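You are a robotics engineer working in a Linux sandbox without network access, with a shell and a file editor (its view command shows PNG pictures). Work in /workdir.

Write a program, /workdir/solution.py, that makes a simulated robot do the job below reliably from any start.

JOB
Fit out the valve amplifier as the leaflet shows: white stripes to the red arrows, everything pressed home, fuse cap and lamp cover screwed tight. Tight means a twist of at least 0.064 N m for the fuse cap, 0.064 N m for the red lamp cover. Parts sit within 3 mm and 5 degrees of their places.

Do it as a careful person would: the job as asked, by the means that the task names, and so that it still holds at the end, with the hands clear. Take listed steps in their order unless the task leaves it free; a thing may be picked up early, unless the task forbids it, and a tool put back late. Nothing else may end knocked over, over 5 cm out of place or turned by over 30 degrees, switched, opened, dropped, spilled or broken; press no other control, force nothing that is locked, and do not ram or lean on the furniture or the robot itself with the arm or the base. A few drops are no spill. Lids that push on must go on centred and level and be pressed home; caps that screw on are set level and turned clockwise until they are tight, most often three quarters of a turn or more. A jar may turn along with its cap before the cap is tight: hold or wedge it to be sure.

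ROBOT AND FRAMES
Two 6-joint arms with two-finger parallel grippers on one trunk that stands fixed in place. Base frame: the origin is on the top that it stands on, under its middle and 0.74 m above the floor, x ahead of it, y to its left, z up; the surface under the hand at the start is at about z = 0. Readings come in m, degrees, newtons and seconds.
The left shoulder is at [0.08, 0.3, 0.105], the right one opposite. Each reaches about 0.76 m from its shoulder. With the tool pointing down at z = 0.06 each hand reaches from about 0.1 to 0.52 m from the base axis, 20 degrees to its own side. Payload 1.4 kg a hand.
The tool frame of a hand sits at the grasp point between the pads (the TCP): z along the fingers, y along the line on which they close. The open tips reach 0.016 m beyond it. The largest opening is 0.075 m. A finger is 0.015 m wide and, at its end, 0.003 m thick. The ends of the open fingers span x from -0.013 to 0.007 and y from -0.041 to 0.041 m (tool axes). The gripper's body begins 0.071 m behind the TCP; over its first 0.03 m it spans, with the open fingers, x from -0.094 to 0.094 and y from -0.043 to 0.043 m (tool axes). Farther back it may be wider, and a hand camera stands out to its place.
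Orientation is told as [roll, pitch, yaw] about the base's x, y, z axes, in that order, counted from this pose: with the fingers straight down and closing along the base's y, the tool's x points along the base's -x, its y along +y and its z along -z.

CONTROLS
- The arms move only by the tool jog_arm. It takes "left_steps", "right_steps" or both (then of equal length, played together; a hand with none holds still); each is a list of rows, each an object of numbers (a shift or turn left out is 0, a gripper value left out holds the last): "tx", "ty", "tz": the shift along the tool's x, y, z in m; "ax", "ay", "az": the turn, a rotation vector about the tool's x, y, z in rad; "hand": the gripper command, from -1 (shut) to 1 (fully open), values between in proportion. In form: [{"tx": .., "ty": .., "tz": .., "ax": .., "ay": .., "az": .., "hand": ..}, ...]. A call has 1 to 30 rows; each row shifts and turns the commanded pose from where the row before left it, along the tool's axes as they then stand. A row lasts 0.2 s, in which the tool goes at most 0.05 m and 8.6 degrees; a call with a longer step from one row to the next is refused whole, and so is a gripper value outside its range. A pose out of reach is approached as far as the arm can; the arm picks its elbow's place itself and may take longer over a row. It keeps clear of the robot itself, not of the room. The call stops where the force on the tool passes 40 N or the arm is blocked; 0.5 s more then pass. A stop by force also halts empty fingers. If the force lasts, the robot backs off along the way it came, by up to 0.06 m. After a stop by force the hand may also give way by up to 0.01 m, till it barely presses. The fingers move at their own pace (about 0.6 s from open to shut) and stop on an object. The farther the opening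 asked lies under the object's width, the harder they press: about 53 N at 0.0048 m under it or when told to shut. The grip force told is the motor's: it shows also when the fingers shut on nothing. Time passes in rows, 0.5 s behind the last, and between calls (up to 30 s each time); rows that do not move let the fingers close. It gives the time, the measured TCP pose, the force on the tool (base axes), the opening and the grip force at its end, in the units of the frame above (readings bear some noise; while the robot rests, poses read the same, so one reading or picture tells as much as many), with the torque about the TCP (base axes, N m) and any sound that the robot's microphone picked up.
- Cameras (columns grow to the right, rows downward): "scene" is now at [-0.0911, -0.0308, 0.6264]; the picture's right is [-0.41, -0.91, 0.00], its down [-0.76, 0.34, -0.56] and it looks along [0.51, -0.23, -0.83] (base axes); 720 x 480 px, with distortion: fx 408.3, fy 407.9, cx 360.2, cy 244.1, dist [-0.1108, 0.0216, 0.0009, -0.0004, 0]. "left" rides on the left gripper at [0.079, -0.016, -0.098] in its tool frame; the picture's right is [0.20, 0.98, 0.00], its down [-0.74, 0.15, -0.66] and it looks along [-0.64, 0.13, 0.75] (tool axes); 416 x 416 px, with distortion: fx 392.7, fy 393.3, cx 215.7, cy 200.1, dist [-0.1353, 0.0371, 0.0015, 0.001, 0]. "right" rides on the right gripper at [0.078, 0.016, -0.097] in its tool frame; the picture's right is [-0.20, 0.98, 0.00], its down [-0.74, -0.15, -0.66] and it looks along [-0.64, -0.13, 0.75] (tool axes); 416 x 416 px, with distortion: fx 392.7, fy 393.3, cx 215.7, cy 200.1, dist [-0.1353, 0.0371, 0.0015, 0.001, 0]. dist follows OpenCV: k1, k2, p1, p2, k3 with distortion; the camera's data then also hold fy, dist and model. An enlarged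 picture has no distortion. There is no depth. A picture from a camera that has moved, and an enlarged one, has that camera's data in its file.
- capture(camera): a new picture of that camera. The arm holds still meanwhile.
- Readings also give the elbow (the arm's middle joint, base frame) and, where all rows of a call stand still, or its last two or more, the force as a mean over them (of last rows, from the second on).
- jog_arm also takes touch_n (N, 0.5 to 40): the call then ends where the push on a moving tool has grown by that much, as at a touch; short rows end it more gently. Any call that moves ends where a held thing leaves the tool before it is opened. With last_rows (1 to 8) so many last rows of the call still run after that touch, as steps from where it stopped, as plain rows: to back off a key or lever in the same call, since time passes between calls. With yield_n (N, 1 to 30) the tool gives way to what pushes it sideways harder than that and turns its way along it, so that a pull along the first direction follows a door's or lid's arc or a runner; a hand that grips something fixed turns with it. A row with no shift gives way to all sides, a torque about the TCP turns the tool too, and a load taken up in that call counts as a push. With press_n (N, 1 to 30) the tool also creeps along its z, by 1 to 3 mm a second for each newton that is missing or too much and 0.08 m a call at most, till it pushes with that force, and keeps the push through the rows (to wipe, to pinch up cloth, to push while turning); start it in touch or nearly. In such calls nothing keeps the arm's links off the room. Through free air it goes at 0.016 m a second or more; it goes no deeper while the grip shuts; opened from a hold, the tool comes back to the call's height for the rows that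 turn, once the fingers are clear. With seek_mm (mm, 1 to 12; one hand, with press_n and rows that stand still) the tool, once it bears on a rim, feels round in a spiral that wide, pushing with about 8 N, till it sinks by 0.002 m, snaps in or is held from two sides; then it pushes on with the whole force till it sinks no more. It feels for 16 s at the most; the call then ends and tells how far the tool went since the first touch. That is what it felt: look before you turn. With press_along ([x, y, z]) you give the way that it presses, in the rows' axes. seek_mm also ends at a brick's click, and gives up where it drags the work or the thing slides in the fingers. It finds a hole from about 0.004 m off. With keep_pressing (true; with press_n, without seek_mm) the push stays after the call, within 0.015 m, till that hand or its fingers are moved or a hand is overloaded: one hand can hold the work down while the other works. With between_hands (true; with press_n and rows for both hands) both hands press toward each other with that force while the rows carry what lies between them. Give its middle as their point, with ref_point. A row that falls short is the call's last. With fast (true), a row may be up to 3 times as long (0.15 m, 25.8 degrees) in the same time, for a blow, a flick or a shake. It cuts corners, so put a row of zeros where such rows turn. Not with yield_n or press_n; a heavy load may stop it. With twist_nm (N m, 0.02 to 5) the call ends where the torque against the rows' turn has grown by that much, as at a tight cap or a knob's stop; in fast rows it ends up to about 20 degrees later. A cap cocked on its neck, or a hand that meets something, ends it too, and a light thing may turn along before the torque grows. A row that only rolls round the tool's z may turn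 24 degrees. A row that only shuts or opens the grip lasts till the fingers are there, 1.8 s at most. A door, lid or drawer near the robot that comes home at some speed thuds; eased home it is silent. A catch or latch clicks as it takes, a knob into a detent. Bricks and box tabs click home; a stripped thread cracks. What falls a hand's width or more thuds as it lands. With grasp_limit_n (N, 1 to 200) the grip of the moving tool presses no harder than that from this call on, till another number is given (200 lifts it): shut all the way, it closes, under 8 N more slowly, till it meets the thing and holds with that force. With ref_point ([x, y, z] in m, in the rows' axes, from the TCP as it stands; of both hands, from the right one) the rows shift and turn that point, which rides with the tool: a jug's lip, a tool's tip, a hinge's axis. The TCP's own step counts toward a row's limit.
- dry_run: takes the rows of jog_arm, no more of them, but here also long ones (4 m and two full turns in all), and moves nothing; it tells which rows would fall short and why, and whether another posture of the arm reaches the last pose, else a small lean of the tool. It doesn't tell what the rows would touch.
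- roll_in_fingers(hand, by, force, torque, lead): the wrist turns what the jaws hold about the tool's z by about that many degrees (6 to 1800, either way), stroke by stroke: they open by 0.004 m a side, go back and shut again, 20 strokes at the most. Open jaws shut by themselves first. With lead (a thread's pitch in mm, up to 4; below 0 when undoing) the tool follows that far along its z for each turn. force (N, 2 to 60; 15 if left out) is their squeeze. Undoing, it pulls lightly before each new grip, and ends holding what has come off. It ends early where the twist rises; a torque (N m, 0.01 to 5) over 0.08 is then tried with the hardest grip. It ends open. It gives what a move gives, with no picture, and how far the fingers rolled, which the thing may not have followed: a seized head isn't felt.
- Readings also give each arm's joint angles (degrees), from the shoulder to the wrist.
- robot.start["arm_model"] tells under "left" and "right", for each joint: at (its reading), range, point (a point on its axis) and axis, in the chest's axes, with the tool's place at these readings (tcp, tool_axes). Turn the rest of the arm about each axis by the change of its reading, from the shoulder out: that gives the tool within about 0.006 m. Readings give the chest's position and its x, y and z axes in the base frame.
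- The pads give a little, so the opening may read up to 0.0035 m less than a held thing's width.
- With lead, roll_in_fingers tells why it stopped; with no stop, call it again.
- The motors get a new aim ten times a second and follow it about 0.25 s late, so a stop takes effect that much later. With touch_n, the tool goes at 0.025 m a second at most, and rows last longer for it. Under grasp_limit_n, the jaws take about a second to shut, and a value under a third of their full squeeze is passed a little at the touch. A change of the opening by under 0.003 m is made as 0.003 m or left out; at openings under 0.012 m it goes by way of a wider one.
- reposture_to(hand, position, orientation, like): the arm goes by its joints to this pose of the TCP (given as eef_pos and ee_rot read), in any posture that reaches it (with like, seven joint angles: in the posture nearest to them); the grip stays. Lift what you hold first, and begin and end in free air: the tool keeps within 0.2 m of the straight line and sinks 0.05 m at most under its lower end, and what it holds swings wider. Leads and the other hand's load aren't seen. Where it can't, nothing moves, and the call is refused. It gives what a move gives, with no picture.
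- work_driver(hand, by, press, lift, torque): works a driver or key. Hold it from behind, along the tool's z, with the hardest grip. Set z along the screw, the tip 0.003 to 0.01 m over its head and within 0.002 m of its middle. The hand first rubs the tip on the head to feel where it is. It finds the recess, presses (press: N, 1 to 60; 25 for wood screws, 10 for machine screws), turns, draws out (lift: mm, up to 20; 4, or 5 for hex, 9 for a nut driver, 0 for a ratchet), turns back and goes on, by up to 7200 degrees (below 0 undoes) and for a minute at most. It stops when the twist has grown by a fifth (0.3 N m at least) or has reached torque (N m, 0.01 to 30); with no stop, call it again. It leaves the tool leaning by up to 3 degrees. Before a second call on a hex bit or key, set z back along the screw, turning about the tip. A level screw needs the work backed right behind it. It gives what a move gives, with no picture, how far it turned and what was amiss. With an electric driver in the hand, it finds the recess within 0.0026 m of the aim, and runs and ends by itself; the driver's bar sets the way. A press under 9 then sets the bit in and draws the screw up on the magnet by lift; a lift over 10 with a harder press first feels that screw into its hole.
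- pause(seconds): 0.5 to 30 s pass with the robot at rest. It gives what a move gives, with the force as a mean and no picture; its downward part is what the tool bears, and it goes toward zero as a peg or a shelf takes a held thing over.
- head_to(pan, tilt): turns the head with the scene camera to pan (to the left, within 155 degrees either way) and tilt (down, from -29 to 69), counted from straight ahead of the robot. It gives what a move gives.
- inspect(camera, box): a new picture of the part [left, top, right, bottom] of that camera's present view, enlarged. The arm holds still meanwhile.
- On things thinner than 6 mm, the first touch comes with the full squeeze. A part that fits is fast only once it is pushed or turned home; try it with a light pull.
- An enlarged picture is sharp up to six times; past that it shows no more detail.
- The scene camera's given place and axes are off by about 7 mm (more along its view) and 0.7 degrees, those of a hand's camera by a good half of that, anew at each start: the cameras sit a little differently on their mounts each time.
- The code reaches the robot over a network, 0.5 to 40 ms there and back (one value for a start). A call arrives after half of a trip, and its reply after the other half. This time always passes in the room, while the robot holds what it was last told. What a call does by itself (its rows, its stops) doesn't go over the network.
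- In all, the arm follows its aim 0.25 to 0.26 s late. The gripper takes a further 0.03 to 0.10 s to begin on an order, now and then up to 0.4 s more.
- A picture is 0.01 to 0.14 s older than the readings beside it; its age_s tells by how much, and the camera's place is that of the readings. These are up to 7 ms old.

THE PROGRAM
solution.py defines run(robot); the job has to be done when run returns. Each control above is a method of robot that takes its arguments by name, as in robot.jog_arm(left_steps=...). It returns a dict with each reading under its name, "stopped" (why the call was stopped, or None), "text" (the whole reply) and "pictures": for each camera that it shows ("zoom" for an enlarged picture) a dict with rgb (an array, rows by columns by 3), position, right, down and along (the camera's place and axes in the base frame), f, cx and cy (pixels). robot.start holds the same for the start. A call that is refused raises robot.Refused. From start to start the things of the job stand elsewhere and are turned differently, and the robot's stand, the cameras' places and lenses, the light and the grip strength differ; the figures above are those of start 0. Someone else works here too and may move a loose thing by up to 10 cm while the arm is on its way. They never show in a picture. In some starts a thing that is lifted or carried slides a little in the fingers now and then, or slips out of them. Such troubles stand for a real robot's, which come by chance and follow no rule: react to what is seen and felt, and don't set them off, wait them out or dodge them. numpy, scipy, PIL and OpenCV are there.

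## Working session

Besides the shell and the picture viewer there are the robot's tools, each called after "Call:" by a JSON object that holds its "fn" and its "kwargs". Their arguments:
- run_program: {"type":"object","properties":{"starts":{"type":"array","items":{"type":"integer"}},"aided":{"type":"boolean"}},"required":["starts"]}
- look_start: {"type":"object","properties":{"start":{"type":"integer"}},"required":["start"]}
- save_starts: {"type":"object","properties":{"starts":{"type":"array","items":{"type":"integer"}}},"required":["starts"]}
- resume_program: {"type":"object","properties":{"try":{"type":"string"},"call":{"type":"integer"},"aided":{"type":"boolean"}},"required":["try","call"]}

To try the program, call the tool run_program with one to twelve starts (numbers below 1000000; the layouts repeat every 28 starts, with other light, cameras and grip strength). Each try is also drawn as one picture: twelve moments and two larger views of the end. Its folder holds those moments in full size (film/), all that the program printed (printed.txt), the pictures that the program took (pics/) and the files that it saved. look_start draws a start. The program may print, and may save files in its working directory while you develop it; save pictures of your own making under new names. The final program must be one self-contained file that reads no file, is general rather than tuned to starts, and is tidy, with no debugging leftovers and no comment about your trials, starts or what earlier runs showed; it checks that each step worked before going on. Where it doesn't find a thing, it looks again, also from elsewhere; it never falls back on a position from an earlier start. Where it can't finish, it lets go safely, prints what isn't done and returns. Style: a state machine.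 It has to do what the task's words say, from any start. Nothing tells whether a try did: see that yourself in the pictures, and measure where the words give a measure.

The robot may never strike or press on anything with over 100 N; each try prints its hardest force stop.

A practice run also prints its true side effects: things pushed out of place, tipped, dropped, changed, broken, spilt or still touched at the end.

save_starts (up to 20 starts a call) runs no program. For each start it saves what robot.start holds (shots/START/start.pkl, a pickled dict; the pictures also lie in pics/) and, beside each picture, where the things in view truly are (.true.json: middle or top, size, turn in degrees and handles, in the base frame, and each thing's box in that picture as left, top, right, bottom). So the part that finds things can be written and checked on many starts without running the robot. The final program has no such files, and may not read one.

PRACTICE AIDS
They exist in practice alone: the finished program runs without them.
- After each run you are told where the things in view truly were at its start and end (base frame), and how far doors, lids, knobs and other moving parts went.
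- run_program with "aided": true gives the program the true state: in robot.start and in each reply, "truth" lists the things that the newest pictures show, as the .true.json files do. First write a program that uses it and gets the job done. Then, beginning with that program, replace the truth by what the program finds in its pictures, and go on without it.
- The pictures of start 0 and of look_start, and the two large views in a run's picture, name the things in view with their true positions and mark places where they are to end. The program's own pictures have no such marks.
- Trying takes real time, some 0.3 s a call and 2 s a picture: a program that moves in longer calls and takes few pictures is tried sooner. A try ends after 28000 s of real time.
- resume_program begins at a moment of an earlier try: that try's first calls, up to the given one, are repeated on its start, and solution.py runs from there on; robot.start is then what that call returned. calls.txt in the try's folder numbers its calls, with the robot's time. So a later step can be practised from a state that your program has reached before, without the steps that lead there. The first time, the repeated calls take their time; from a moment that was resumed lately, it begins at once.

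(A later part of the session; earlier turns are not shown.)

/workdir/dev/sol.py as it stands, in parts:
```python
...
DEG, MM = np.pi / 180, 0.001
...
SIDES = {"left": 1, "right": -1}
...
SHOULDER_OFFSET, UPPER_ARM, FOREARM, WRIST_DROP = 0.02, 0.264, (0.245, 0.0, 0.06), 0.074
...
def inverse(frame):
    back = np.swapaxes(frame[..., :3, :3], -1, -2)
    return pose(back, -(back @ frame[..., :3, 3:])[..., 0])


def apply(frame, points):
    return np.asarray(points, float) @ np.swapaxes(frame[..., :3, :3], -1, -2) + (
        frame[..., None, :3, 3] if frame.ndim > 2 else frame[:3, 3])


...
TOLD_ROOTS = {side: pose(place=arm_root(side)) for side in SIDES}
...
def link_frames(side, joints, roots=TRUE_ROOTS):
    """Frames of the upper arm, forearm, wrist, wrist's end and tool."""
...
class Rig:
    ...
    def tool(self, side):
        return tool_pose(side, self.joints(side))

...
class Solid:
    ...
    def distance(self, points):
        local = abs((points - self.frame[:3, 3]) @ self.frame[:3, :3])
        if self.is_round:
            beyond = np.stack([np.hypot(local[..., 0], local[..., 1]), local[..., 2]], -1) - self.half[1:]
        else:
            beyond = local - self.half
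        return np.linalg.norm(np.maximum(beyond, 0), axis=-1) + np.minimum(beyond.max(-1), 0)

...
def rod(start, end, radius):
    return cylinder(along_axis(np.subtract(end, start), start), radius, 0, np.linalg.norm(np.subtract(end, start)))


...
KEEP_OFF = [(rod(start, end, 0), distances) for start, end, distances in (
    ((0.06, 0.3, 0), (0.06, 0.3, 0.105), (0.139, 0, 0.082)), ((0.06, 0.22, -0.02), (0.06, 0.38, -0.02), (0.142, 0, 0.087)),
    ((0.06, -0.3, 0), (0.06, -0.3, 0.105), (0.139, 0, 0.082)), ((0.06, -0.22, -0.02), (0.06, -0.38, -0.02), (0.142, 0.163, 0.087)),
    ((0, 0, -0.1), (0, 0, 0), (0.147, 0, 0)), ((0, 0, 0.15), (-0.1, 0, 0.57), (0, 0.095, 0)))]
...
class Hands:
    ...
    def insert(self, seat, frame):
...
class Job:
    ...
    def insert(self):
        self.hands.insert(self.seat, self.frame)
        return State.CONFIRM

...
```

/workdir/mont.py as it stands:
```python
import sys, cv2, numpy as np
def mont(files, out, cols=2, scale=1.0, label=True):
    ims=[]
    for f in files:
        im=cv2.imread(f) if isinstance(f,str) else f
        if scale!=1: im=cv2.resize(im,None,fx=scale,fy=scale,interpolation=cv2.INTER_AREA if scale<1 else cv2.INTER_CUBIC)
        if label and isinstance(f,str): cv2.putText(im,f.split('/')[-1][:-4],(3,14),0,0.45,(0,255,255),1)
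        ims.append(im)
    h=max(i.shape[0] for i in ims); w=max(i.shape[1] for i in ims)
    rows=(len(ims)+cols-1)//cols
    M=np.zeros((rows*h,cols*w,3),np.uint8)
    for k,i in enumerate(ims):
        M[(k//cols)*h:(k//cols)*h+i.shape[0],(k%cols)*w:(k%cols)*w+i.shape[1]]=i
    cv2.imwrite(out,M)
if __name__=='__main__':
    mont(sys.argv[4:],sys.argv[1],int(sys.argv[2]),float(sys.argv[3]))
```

```bash
cd /workdir; cat > /tmp/w/g1.py <<'E'
import sys; sys.path.insert(0,'/workdir/dev')
from data import *
def terms(side,j):
    upper,*_,tool=link_frames(side,np.reshape(j,(-1,6)),TOLD_ROOTS)
    pts=[(-0.035,0,-0.055),(-0.01,0,-0.08),(0.085,-0.016*SIDES[side],-0.109)]
    a=rod((0,0,0),(0,0,UPPER_ARM),0).distance(apply(inverse(upper)@tool,pts))-(0.11,0,0.062)
    P=apply(tool,pts)*(1,SIDES[side],1)
    return np.round(np.vstack([a]+[bar.distance(P)-k for bar,k in KEEP_OFF])*1000),tool[0,:3,3]
for j in ([-8,-27,148,32,79,-19],[-7,-29,145,35,79,-20]):
    t,p=terms('left',np.array(j)*DEG); print(t.T,p)
E
python3 /tmp/w/g1.py; grep -n -E "^ *(23[5-9]|24[0-9])\." runs/042_start60/calls.txt | head; head -5 runs/042_start60/calls.txt; cat dev/wrap.py
```

```text
[[ 88.  79. 105. 510. 445. 282. 421.]
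 [166. 186. 224. 647. 422. 417. 310.]
 [ 11.   9.  50. 552. 478. 369. 364.]] [0.3 0.3 0. ]
[[ 91.  82. 118. 509. 447. 287. 419.]
 [170. 190. 238. 646. 425. 422. 309.]
 [ 14.  13.  65. 553. 483. 376. 365.]] [0.3 0.3 0.1]
1 2.6 s jog_arm
2 5.2 s jog_arm
3 6.3 s head_to
4 6.3 s capture
5 6.4 s inspect
"""Dev harness: logs states, saves annotated pictures and a record of looks."""
import sys,time,pickle,warnings,traceback,os; sys.path.insert(0,'/workdir/dev'); warnings.simplefilter('ignore')
import sol
from sol import *
np.set_printoptions(precision=1,suppress=True,linewidth=220)
_f=open('log.txt','w'); _t=time.time(); J=[None]; TR=[[]]; TC=[None]; N=[0]; LIMIT=[1500]
def L(*a): print('%4.0f'%(J[0].rig.reply['clock'] if J[0] else 0),*a,file=_f,flush=True)
def extra(r): return ' | '.join(l for l in r['text'].split('\n') if not l.startswith(('left_','right_','chest','head','clock','left joints','right joints','truth')))
def around(obj,name,after=None,before=None):
    f=getattr(obj,name)
    def g(*a,**k):
        s=before(*a,**k) if before else None
        r=f(*a,**k)
        if after: after(r,s,*a,**k)
        return r
    setattr(obj,name,g)
def ch(p): return apply(inverse(J[0].bench.chassis),p)*1000
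def truth_of(part):
    if TC[0] is None or J[0].bench is None: return None
    G=J[0].bench.chassis@inverse(TC[0]); T=[(apply(G,t['centre']),t) for t in TR[0] if t['name']==part.kind.name and 'centre' in t]
    if not T: return None
    c,t=min(T,key=lambda e:np.linalg.norm(e[0]-part.middle)); return c,wrap(t.get('yaw',0)*DEG+heading(G[:3,0])),t.get('tilt')
def vs(part):
    t=truth_of(part)
    return '' if t is None else 'err %s tyaw %.0f/%.0f ttilt %s'%((part.middle-t[0])*1000,t[1]/DEG,heading(part.frame[:3,0 if part.stands else 2])/DEG,t[2])
def line(im,p,pts,col,closed=False):
    px=p.project(pts)
    if px.min()>-3000: cv2.polylines(im,[np.round((px*2+.5)*16).astype(np.int32)],closed,col,1,cv2.LINE_AA,4)
def outline(im,p,kind,frame,col):
    for h in (0,kind.length) if not kind.stripe else (.002,.014,.033,kind.length):
        line(im,p,apply(frame,kind.radius_at(h)*circle(24)+h*UP),col,True)
    if kind.stripe: line(im,p,apply(frame,[(.0143,0,.012),(.0143,0,.016)]),(0,0,255))
def shot(tag,sight,part,**k):
    N[0]+=1; p=sight.picture; im=cv2.resize(p.rgb[...,::-1].copy(),None,fx=2,fy=2,interpolation=cv2.INTER_CUBIC)
    outline(im,p,part.kind,part.frame,(0,255,0)); cv2.putText(im,'%d %s %s'%(N[0],tag,part.kind.name),(5,22),0,.7,(0,255,255),2)
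    os.makedirs('m',exist_ok=True); cv2.imwrite('m/%03d.jpg'%N[0],im); rig=J[0].rig; B=J[0].bench
    d=dict(p.__dict__); d['rgb']=cv2.imencode('.png',p.rgb)[1]
    pickle.dump(dict(roots=dict(TRUE_ROOTS),tag=tag,pic=d,kind=part.kind.name,frame=part.frame,truth=truth_of(part),gains=J[0].eyes.gains[p.camera],joints={s:rig.joints(s) for s in SIDES},width={s:rig.width(s) for s in SIDES},
      chassis=B.chassis,rack=B.rack,tray=B.tray,leaflet=B.leaflet,parts=[(q.kind.name,q.frame,q.quality,q.fitted) for q in B.parts if q is not part],**k),open('m/%03d.pkl'%N[0],'wb'))
    return '#%d'%N[0]
def harness(robot,steps=None,kinds=None):
    job=Job(robot); J[0]=job; rig=job.rig
    if steps:
        for s in job.seats: s.done=s.step not in steps or bool(kinds and s.kind not in kinds)
    FO=lambda side:np.array(rig.reply[side+'_contact_force'])
    def jogged(side,joints,*a,**k): Q['jog']=np.reshape(joints,(-1,6))
    around(rig,'jog',before=jogged)
    def called(r,s,control,**k):
        if 'truth' in r and control in('capture','inspect'):
            TR[0]=r['truth']
            for t in r['truth']:
                if t['name']=='amplifier chassis': TC[0]=flat_pose(*t['centre'][:2],(t['yaw']+90)*DEG)@pose(place=(-.0045,.002,0))
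        if r.get('stopped') or 'heard' in r['text'] or 'out of reach' in r['text']: L('   !',control,extra(r)[:300])
        if 'out of reach' in r['text'] and control=='jog_arm': L('     rows',np.round(Q['jog'][::3]/DEG).astype(int).tolist())
    around(rig,'call',called)
    for st in State:
        if st is State.DONE: continue
        def make(st,f):
            def g():
                t=time.process_time()
                if rig.reply['clock']>LIMIT[0] and st is State.CHOOSE: L('TIME LIMIT'); return State.FINISH
                if rig.reply['clock']>LIMIT[0]+150: raise RuntimeError('time limit')
                try: r=f()
                except Trouble as e: L('TROUBLE in',st.value,':',e); raise
                B=job.bench; x=''
                if st in(State.SURVEY,State.SEARCH): x=str([k.name for k in KINDS if B.missing(k)])+' unseen %d'%len(job.eyes.unseen)
                if st is State.CHOOSE and r is State.APPROACH: x='=== %s at %s stands %d may_seat %d cost %.1f %s'%(job.part.kind.name,ch(job.part.middle),job.part.stands,job.may_seat,job.pick.cost,job.pick.side)
                if st is State.CARRY: x='-> %s %s'%('SEAT' if isinstance(job.place,Seat) else 'hole' if isinstance(job.place,Hole) else 'stand' if job.frame[2,2]>.8 else 'lay',ch(job.frame[:3,3]))+' toolz %s'%(rig.tool(job.arms.side)[:3,2]*100)
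                L(st.value,'cpu %.1f'%(time.process_time()-t),x); return r
            return g
        setattr(job,st.value,make(st,getattr(job,st.value)))
    def refitted(r,s,sight,bench,part,*a):
        if sight.picture.camera!='scene' and part is job.part: L('   check',shot('check',sight,part,prior=s),'q %.2f'%r,'moved',(part.frame[:3,3]-s[:3,3])*1000,'stripe',int(part.stripe_seen),'or',int(part.oriented),vs(part))
    around(sol,'refit',refitted,lambda sight,bench,part,*a:part.frame.copy())
    Q={}
    _fs=sol.find_stripe
    def held(r,s,sight,part,tool):
        Q.update(held=r)
        if r<.5*part.kind.least: L('   MISTAKEN',shot('hand',sight,part,prior=part.frame,level=None),'q %.2f'%r,vs(part))
    around(sol,'fit_held',held); around(sol,'find_stripe',lambda r,s,*a:Q.update(stripe=r))
    around(Eyes,'register',lambda r,s,*a:Q.update(reg=r))
    around(Bench,'push_chassis',None,lambda b,c:L('   CHASSIS PUSHED',step_between(b.chassis,c)*1000))
    around(Eyes,'give_up',lambda r,s,e,part:L('   GIVE UP',part.kind.name,ch(part.middle)))
    around(rig.calibration,'take_in_level',lambda r,s,p,point,level:L('   level %.1f'%((point[2]-level)*1000),'->',(apply(r,point)-point)*1000))
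    def looked(r,s,eyes,target=None,level=None):
        part=eyes.arms.held; d=step_between(s,eyes.arms.grip)
        L('   inhand',shot('hand',r,part,prior=rig.tool(eyes.arms.side)@s,level=level),'q %.2f'%Q['held'],'reg',Q['reg'],'stripe',int(Q.get('stripe',0)),'d',d[:3]*1000,d[3:]/DEG,'foot',ch(part.frame[:3,3]),vs(part))
    around(Eyes,'look_in_hand',looked,lambda eyes,*a,**k:eyes.arms.grip.copy())
    around(Eyes,'find_holder',lambda r,s,eyes,sight,kind,place:L('   holder',ch(r),'d',(r-place)*1000))
    around(sol,'rack_holes',lambda r,s,*a:Q.update(holes=len(r[0])))
    def racked(r,s,eyes,sight,doubt):
        B=job.bench; c=sight.picture.camera; d=(sight.picture.frame@inverse(s[1]))
        L('   rack',c,'n',Q['holes'],r,'el %.0f'%(np.arcsin(-sight.picture.frame[2,2])/DEG),'d',(B.rack[:2,3]-s[0][:2,3])*1000,'%.1f'%(heading((inverse(s[0])@B.rack)[:3,0])/DEG),'cam moved',(apply(d,B.rack[:3,3])-B.rack[:3,3])*1000,Rotation.from_matrix(d[:3,:3]).as_rotvec()/DEG)
    around(Eyes,'find_rack',racked,lambda eyes,sight,doubt:(job.bench.rack.copy(),sight.picture.frame.copy()))
    around(rig,'push',lambda r,s,side,point,force:L('   push',force,'foot',ch(apply(rig.tool(side),point)),'F',FO(side)))
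    around(sol,'pinched',None,lambda *a:sys._getframe(2).f_code.co_name=='take' and L('   take w %.1f'%(rig.width(job.pick.side)*1000),'miss',(rig.tool(job.pick.side)-job.pick.tool)[:3,3]*1000,'F',FO(job.pick.side),'toolz',job.pick.tool[:3,2]*100,'lean %.0f'%(np.arccos(-job.pick.tool[:3,2]@job.part.frame[:3,2])/DEG)))
    around(Hands,'settle_at',lambda r,s,h,tool,*a:rig.reply['clock']-s>2.4 and L('   settled in %.1f s'%(rig.reply['clock']-s),(rig.tool(job.arms.side)-tool)[:3,3]*1000),lambda *a:rig.reply['clock'])
    around(sol,'fit_near',lambda r,s,sight,*a:Q.update(near=r,sight=sight))
    def tipped(r,s,sight,kind,frame):
        if sys._getframe(2).f_code.co_name=='find_seated':
            L('   tipped fit q %.2f tilt %.0f (plain %.2f)'%(r[1],np.arccos(abs(r[0][2,2]))/DEG,s[1])); Q['near']=r if r[1]>max(s[1]+.15,kind.least) else s
        elif r[1]>kind.least+.1: L('   tipped loose',kind.name,'q %.2f tilt %.0f'%(r[1],np.arccos(abs(r[0][2,2]))/DEG),ch(r[0][:3,3]))
    around(sol,'fit_tipped',tipped,lambda *a:Q.get('near'))
    def confirmed(r,s,eyes,part):
        f,m=Q['near']; x=''; p=Part(part.kind,f.copy())
        if part.kind.stripe: x='stripe %d %.1f'%(_fs(Q['sight'],p),wrap(heading(p.frame[:3,0])-heading(job.bench.chassis[:3,0])-np.pi)/DEG)
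        t=truth_of(part)
        if t and part.kind.stripe: x+=' TRUEYAW %.1f'%(wrap(t[1]-heading(job.bench.chassis[:3,0]))/DEG)
        L('   CONFIRM',shot('confirm',Q['sight'],p,prior=part.frame),part.kind.name,'q %.2f'%m,'d',(f[:3,3]-part.frame[:3,3])*1000,'tilt %.1f'%(np.arccos(f[2,2])/DEG),vs(part),x)
    around(Eyes,'find_seated',confirmed)
    foot=lambda:ch(apply(rig.tool(job.arms.side),job.arms.grip[:3,3]))
    around(Hands,'slide_in',lambda r,s,h,place,frame,way:L('   slide',way,'->',r,'foot',foot(),'aim',ch(frame[:3,3])))
    around(Hands,'lower_in',lambda r,s,h,place,frame,slack:L('   lower ->',r,'foot',foot(),'aim',ch(frame[:3,3])))
    around(Hands,'touch_rim',lambda r,s,h,place,frame:L('   touch_rim ->',r,'foot',foot(),'aim',ch(frame[:3,3])))
    around(Hands,'stir',None,lambda h,frame,height,radius:L('   stir %.1f from'%(radius*1000),foot(),'F',FO(job.arms.side)))
    around(Descent,'hover_at',lambda r,s,d,*a:L('   hover miss',d.miss()*1000))
    around(rig,'twist',lambda r,s,side:L('   twist %.2f'%r,'w %.1f'%(rig.width(side)*1000),'z %.1f'%(rig.tool(side)[2,3]*1000),'F',FO(side)))
    around(rig,'would_reach',lambda r,s,side,tool:r or L('   would not reach',side,own_arm_gaps(side,joints_for(side,tool))*1000))
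    return job
def go(job):
    try: job.run()
    except Exception: L(traceback.format_exc()); print('CRASH')
    import resource; L('END real %.0f cpu %.0f rss %d'%(time.time()-_t,time.process_time(),resource.getrusage(0).ru_maxrss//1024))
def inject(job,what,kinds):
    """practice-only faults: what in unseen/stripe/drop/dropmat/dropin"""
    left={k:2 if what=='unseen' else 1 for k in kinds}; rig=job.rig
    def due():
        if job.part and left.get(job.part.kind,0)>0: left[job.part.kind]-=1; L('INJECT',what); return True
    def drop():
        s=job.arms.side; rig.set_fingers(s,rig.width(s)+.012); rig.call('pause',seconds=1); rig.glide(s,shifted(rig.tool(s),.03*UP)); rig.set_fingers(s,0)
    if what in('unseen','stripe'):
        f=Eyes.find_seated
        def g(e,part):
            r=f(e,part)
            if what=='unseen': return None if due() else r
            if r and r.stripe_seen and rig.latches()>0 and due(): r.frame=r.frame@spun(6*DEG)
            return r
        Eyes.find_seated=g
    elif what=='dropin': around(Hands,'press_home',None,lambda *a:due() and (drop(),job.hands.make_sure_of_hold()))
    elif what=='drop': around(Hands,'insert',None,lambda *a:due() and drop())
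    elif what=='dropmat': around(job,'carry',None,lambda *a:due() and (drop(),job.hands.make_sure_of_hold()))
```

```bash
cd /workdir; for s in 57 60 62; do grep -B17 -m1 "stays good" runs/042_start$s/log.txt | cut -c1-170; echo; done; grep -B8 -A8 "no free route" runs/042_start66/log.txt | cut -c1-170;  grep -B12 -A8 "no place for" runs/042_start46/log.txt | cut -c1-170
```

```text
 706    check #82 q 0.62 moved [-0.3 -1.2  0.9] stripe 0 or 1 
 706    level 0.6 -> [-0.  -0.  -0.3]
 709    rack right n 2 True el 41 d [0.3 0.3] 0.3 cam moved [-0.1 -0.2 -0.2] [-0.  0. -0.]
 709    check #83 q 0.66 moved [ 0.2  1.  -0.2] stripe 0 or 1 
 709    level 0.2 -> [ 0.   0.  -0.1]
 714    rack right n 2 True el 42 d [ 0.9 -0.8] -0.3 cam moved [-0.1  0.1 -0. ] [0. 0. 0.]
 714    check #84 q 0.59 moved [-0.3 -0.2  0.1] stripe 0 or 1 
 714    level 0.2 -> [ 0.   0.  -0.1]
 720    rack right n 1 False el 42 d [0. 0.] 0.0 cam moved [-0.  0.  0.] [0. 0. 0.]
 720    check #85 q 0.58 moved [-2.1 -0.  -0.2] stripe 0 or 1 
 720    level -0.1 -> [-0. -0.  0.]
 725    rack right n 1 False el 42 d [0. 0.] 0.0 cam moved [ 0. -0.  0.] [0. 0. 0.]
 725    check #86 q 0.59 moved [ 2.3 -0.2  0.1] stripe 0 or 1 
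 725    level 0.0 -> [-0. -0. -0.]
 729    rack right n 1 False el 40 d [0. 0.] 0.0 cam moved [0. 0. 0.] [0. 0. 0.]
 729    check #87 q 0.60 moved [-0.1 -0.6  0.1] stripe 0 or 1 
 729    level 0.1 -> [-0. -0. -0.]
 729 TROUBLE in approach : no hold on the blue capacitor stays good

 204    push 9.0 foot [61.4 96.5 45.1] F [-1.3  1.2  7. ]
 206    push 18.0 foot [61.  97.2 43.7] F [-2.1  1.8 16. ]
 207    ! jog_arm heard: snap
 207    push 23.0 foot [60.4 97.8 42.4] F [-2.2  0.9 20.4]
 210 insert cpu 0.8 
 210    CONFIRM #13 tall valve q 0.51 d [-0.6  0.2  0.1] tilt 0.3  stripe 1 -0.7
 210 confirm cpu 0.4 
 210 choose cpu 0.6 === tall valve at [-98.9 393.7  16.3] stands 0 may_seat 1 cost 4.3 left
 214    check #14 q 0.41 moved [-0.1  2.   1.3] stripe 0 or 1 
 218    check #15 q 0.41 moved [ 0.3  0.1 -1. ] stripe 0 or 1 
 220    check #16 q 0.41 moved [ 0.8 -0.2  0.2] stripe 0 or 1 
 223    check #17 q 0.42 moved [-0.9  1.3 -2.8] stripe 0 or 1 
 225    check #18 q 0.51 moved [ 1.2 -0.8  2. ] stripe 0 or 1 
 225    level 0.4 -> [-0.  -0.  -0.2]
 227    check #19 q 0.41 moved [-0.7 -0.1 -1.6] stripe 0 or 1 
 229    check #20 q 0.44 moved [0.7 0.4 0.6] stripe 0 or 1 
 229    level -0.5 -> [0.  0.  0.2]
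 229 TROUBLE in approach : no hold on the tall valve stays good

1202    check #131 q 0.51 moved [-1.7 -0.1  0.8] stripe 0 or 1 
1202    level 1.0 -> [-0.  -0.  -0.4]
1203    rack right n 3 True el 33 d [ 0.9 -0.8] -0.2 cam moved [0.1 0.3 0.3] [ 0.  -0.1  0. ]
1203    check #132 q 0.57 moved [0.6 0.1 0. ] stripe 0 or 1 
1203    level 0.6 -> [-0.  -0.  -0.2]
1205    rack right n 4 True el 32 d [-0.5  0.5] 0.3 cam moved [ 0.5 -0.3  0.1] [-0.  -0.1 -0. ]
1205    check #133 q 0.51 moved [-0.7  0.2  0.6] stripe 0 or 1 
1205    level 1.0 -> [-0.  -0.  -0.4]
1206    rack right n 3 True el 32 d [-0.5  0.1] -0.1 cam moved [0.1 0.  0. ] [ 0. -0. -0.]
1206    check #134 q 0.57 moved [ 0.5 -0.   0. ] stripe 0 or 1 
1206    level 0.6 -> [-0.  -0.  -0.3]
1208    rack right n 3 True el 32 d [ 0.4 -0.6] -0.0 cam moved [-0.3 -0.3 -0.4] [-0.1  0.   0. ]
1208    check #135 q 0.52 moved [-0.3  0.   0.6] stripe 0 or 1 
1208    level 1.0 -> [-0.  -0.  -0.4]
1210    rack right n 3 True el 32 d [ 0.6 -0.7] -0.1 cam moved [0.5 0.5 0.7] [ 0.1 -0.1  0. ]
1210    check #136 q 0.56 moved [ 0.6 -0.   0. ] stripe 0 or 1 
1210    level 0.6 -> [-0.  -0.  -0.2]
1210 TROUBLE in approach : no hold on the short valve stays good

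 826    push 18.0 foot [-2.7 73.7 44.3] F [ 0.6  1.5 16.9]
 827    ! jog_arm heard: snap
 827    push 23.0 foot [-3.6 73.6 43. ] F [-2.   0.6 19.2]
 830 insert cpu 0.6 
 830    CONFIRM #100 short valve q 0.57 d [-0.7  0.3 -0.2] tilt 0.1  stripe 1 -0.5
 830 confirm cpu 0.5 
 830 choose cpu 1.2 === short valve at [-141.3   -1.3   13.7] stands 0 may_seat 1 cost 4.5 left
 835    check #101 q 0.57 moved [ 1.  -1.1 -1.2] stripe 0 or 1 
 838 TROUBLE in approach : no free route
 838 recover cpu 0.0 
 838 search cpu 0.0 [] unseen 400
 838 choose cpu 1.4 === short valve at [-141.1   -2.1   13. ] stands 0 may_seat 1 cost 4.6 right
 843    check #102 q 0.53 moved [ 0.5 -0.8 -0.8] stripe 0 or 1 
 850    check #103 q 0.43 moved [-2.   1.1  3.5] stripe 0 or 1 
 850    level 1.7 -> [-0.  -0.  -0.7]
 850 approach cpu 1.5 
 853    take w 25.8 miss [-0.5 -0.1  0.1] F [ 0.5 -1.1  0.3] toolz [  9.6  21.9 -97.1] lean 105
 626    push 23.0 foot [-3.5 72.1 42.1] F [-1.1  0.7 20.7]
 630 insert cpu 0.8 
 630    CONFIRM #72 short valve q 0.52 d [-0.1 -0.3 -0. ] tilt 1.1  stripe 1 -0.5
 630 confirm cpu 0.5 
 630 choose cpu 4.0 === short valve at [-150.6  -68.9   14. ] stands 0 may_seat 1 cost 9.5 right
 637    check #73 q 0.56 moved [-0.8 -2.1  0.4] stripe 0 or 1 
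 644    check #74 q 0.52 moved [-0.7 -0.1  0.8] stripe 0 or 1 
 644    level 1.5 -> [-0.   0.  -0.6]
 644 approach cpu 7.7 
 651    take w 26.1 miss [-1.1 -0.4  0.2] F [0.3 0.  1. ] toolz [  0.2  42.5 -90.5] lean 91
 652    inhand #75 q 0.49 reg 12 stripe 0 d [-0.1  0.2  0.3] [-0.2  0.1 -0. ] foot [-114.2  -84.4   45.1] 
 652 grasp cpu 0.5 
 687 TROUBLE in carry : there is no place for the short valve as it was held
 689 recover cpu 0.0 
 689 search cpu 0.0 [] unseen 595
 689 choose cpu 3.4 === short valve at [-152.4  -71.2   15.3] stands 0 may_seat 1 cost 9.2 right
 698    check #76 q 0.53 moved [ 0.9 -0.9 -0.1] stripe 0 or 1 
 706    check #77 q 0.55 moved [0.3 1.1 0.7] stripe 0 or 1 
 706    level 1.3 -> [-0.   0.  -0.5]
 712    check #78 q 0.53 moved [-0.7 -0.7  1.2] stripe 0 or 1 
 712    level 2.0 -> [-0.   0.  -0.8]
```

```bash
cd /workdir; cp -r src bak/src_2120; cat /tmp/w/sub.py; cat dev/data.py; sed -n 1,75p src/10_geometry.py
```

```text
def sub(f,a,b,n=1):
    f='/workdir/src/'+f.replace('.py','')+'.py' if '/' not in f else f
    s=open(f).read(); assert s.count(a)>=1,(f,a); assert n==0 or s.count(a)==1,('many',f,a); open(f,'w').write(s.replace(a,b))
def between(f,a,z,b):
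    """replace from a up to (not including) z"""
    f='/workdir/src/'+f.replace('.py','')+'.py' if '/' not in f else f
    s=open(f).read(); assert s.count(a)==1,(f,a,s.count(a)); i=s.index(a); j=s.index(z,i+1) if z else len(s); open(f,'w').write(s[:i]+b+s[j:])
import sys,glob,pickle,time,warnings; sys.path.insert(0,'/workdir/dev'); sys.path.insert(0,'/workdir'); warnings.simplefilter('ignore')
from sol import *
from mont import mont
np.set_printoptions(precision=1,suppress=True,linewidth=200)
def thaw(d):
    p=Picture.__new__(Picture); p.__dict__.update(d); p.rgb=cv2.imdecode(d['rgb'],1); return p
def load(i,pics=True):
    f=[f for n in (14,15,16,17) for f in glob.glob(f'/workdir/runs/0{n}_start{i}/rec.pkl')][-1]
    D=pickle.load(open(f,'rb')); T={}
    for r in D['rec']:
        if pics: r['p']=thaw(r['pic'])
        for t in r['truth']:
            if 'centre' in t and not any(u['name']==t['name'] and np.linalg.norm(np.subtract(u['centre'],t['centre']))<.01 for u in T.values()): T[len(T)]=t
    D['truth']=list(T.values()); D['chassis']=D['rec'][-1]['chassis']; D['start']=pickle.load(open(f'/workdir/shots/{i}/start.pkl','rb'))
    return D
def true_chassis(D):
    t=[t for t in D['truth'] if t['name']=='amplifier chassis']
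    if t: return flat_pose(*t[0]['centre'][:2],(t[0]['yaw']+90)*DEG)@pose(place=(-.0045,.002,0))
    return flat_pose(.3405,-.278,0)
def truths(D):
    G=D['chassis']@inverse(true_chassis(D)); out=[]
    for t in D['truth']:
        t=dict(t); t['c']=apply(G,t['centre']); t['y']=t.get('yaw',0)*DEG+heading(G[:3,0]); out.append(t)
    return out
def draw(im,p,pts,col=(0,255,0),closed=True,k=1):
    px=p.project(pts)
    if px.min()>-3000: cv2.polylines(im,[np.round((px*k+(k-1)/2)*16).astype(np.int32)],closed,col,1,cv2.LINE_AA,4)
def bgr(p,k=1): return cv2.resize(p.rgb[...,::-1].copy(),None,fx=k,fy=k,interpolation=cv2.INTER_CUBIC)
def bodies_for(r,bench,cam,fx=True):
    b=[s.corners() for s in bench.fixtures()] if fx else [s.corners() for s in bench.fixtures()[:10]]
    for S in SIDES:
        if S!=cam: b+=[s.corners() for s in arm_solids(S,r['joints'][S])]
        b+=finger_corners(tool_pose(S,r['joints'][S]),r['width'][S])
    return b
def recalibrate(D,tiles=True):
    C=Calibration(D['start']); c=D['chassis']; C.place_chassis(c[0,3],c[1,3],heading(c[:3,0])); C.forget('chassis',1.0,0); i=C.at['chassis']; C.covariance[i,i]=np.square([.002,.002,.003])
    R=[r for r in D['rec'] if r['p'].camera=='scene']
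    if tiles:
        for r in R:
            if r['tag']=='wide': C.head_moved()
            elif r['tag']=='tile': r['n']=C.take_in(r['p'],Screens([]),.025)
    C.head_moved()
    for r in R: C.locate(r['p'])
    D['chassis']=C.chassis; return C
def scene_setup(i,tiles=True):
    D=load(i); R=[r for r in D['rec'][1:] if r['p'].camera=='scene']; recalibrate(D,tiles); B=Bench(D['chassis']); S=[]; g=np.ones(3)
    for r in R:
        sc=Screens(bodies_for(r,B,'scene',False)); h=white_balance(r['p'],B.chassis,sc); g=g if h is None else h; r['g']=h; S.append(Sight(r['p'],g,sc))
    B.rack=fit_outline(S,B.rack,board_outline(RACK_HALF,RACK_TOP),'wood'); B.tray=fit_outline(S,B.tray,board_outline(TRAY_HALF,TRAY_TOP),'wood'); B.leaflet=fit_outline(S,B.leaflet,leaflet_outline,'pale')
    for s,r in zip(S,R): s.screens=Screens(bodies_for(r,B,'scene'))
    return D,B,[s for s,r in zip(S,R) if r['tag']=='tile'],[s for s,r in zip(S,R) if r['tag']=='wide']
"""Fits out the valve amplifier in the order of its leaflet."""
import enum
import functools
import itertools
from dataclasses import dataclass, field

import cv2
import numpy as np
from scipy.ndimage import minimum_filter1d
from scipy.sparse.csgraph import dijkstra
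from scipy.spatial import ConvexHull
from scipy.spatial.transform import Rotation

# ----------------------------------------------------------------------------
# Geometry and kinematics (metres and radians; poses are 4 x 4 matrices)
# ----------------------------------------------------------------------------

DEG, MM = np.pi / 180, 0.001
UP = np.array([0.0, 0.0, 1.0])
TOOL_DOWN = np.diag([-1.0, 1.0, -1.0])
SIDES = {"left": 1, "right": -1}
JOINT_LOW = np.array([-148, -88, 2, -88, 2, -118]) * DEG
JOINT_HIGH = np.array([173, 118, 175, 88, 178, 118]) * DEG
SHOULDER_OFFSET, UPPER_ARM, FOREARM, WRIST_DROP = 0.02, 0.264, (0.245, 0.0, 0.06), 0.074
WRIST_TO_TCP = np.array([-0.044, 0.0, -0.1663])


class Trouble(Exception):
    """A step has not worked."""


class Astray(Trouble):
    """An arm has not kept to its way."""


class Mistaken(Trouble):
    """A part is not where or as it was thought to be."""


class Stuck(Trouble):
    """A part has held against a pull and been let go."""


def axis_turn(axis, angle):
    """Rotation matrices about the x, y or z axis (0, 1, 2) for one angle or an array of them."""
    angle = np.asarray(angle, float)
    i, j = (axis + 1) % 3, (axis + 2) % 3
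    turn = np.zeros(angle.shape + (3, 3))
    turn[..., axis, axis] = 1
    turn[..., i, i] = turn[..., j, j] = np.cos(angle)
    turn[..., j, i] = np.sin(angle)
    turn[..., i, j] = -turn[..., j, i]
    return turn


def pose(turn=np.eye(3), place=(0.0, 0.0, 0.0)):
    turn, place = np.asarray(turn), np.asarray(place)
    result = np.zeros(np.broadcast_shapes(turn.shape[:-2], place.shape[:-1]) + (4, 4))
    result[..., :3, :3], result[..., :3, 3], result[..., 3, 3] = turn, place, 1
    return result


def spun(angle):
    return pose(axis_turn(2, angle))


def flat_pose(x, y, yaw, z=0.0):
    return pose(axis_turn(2, yaw), (x, y, z))


def inverse(frame):
    back = np.swapaxes(frame[..., :3, :3], -1, -2)
    return pose(back, -(back @ frame[..., :3, 3:])[..., 0])
```

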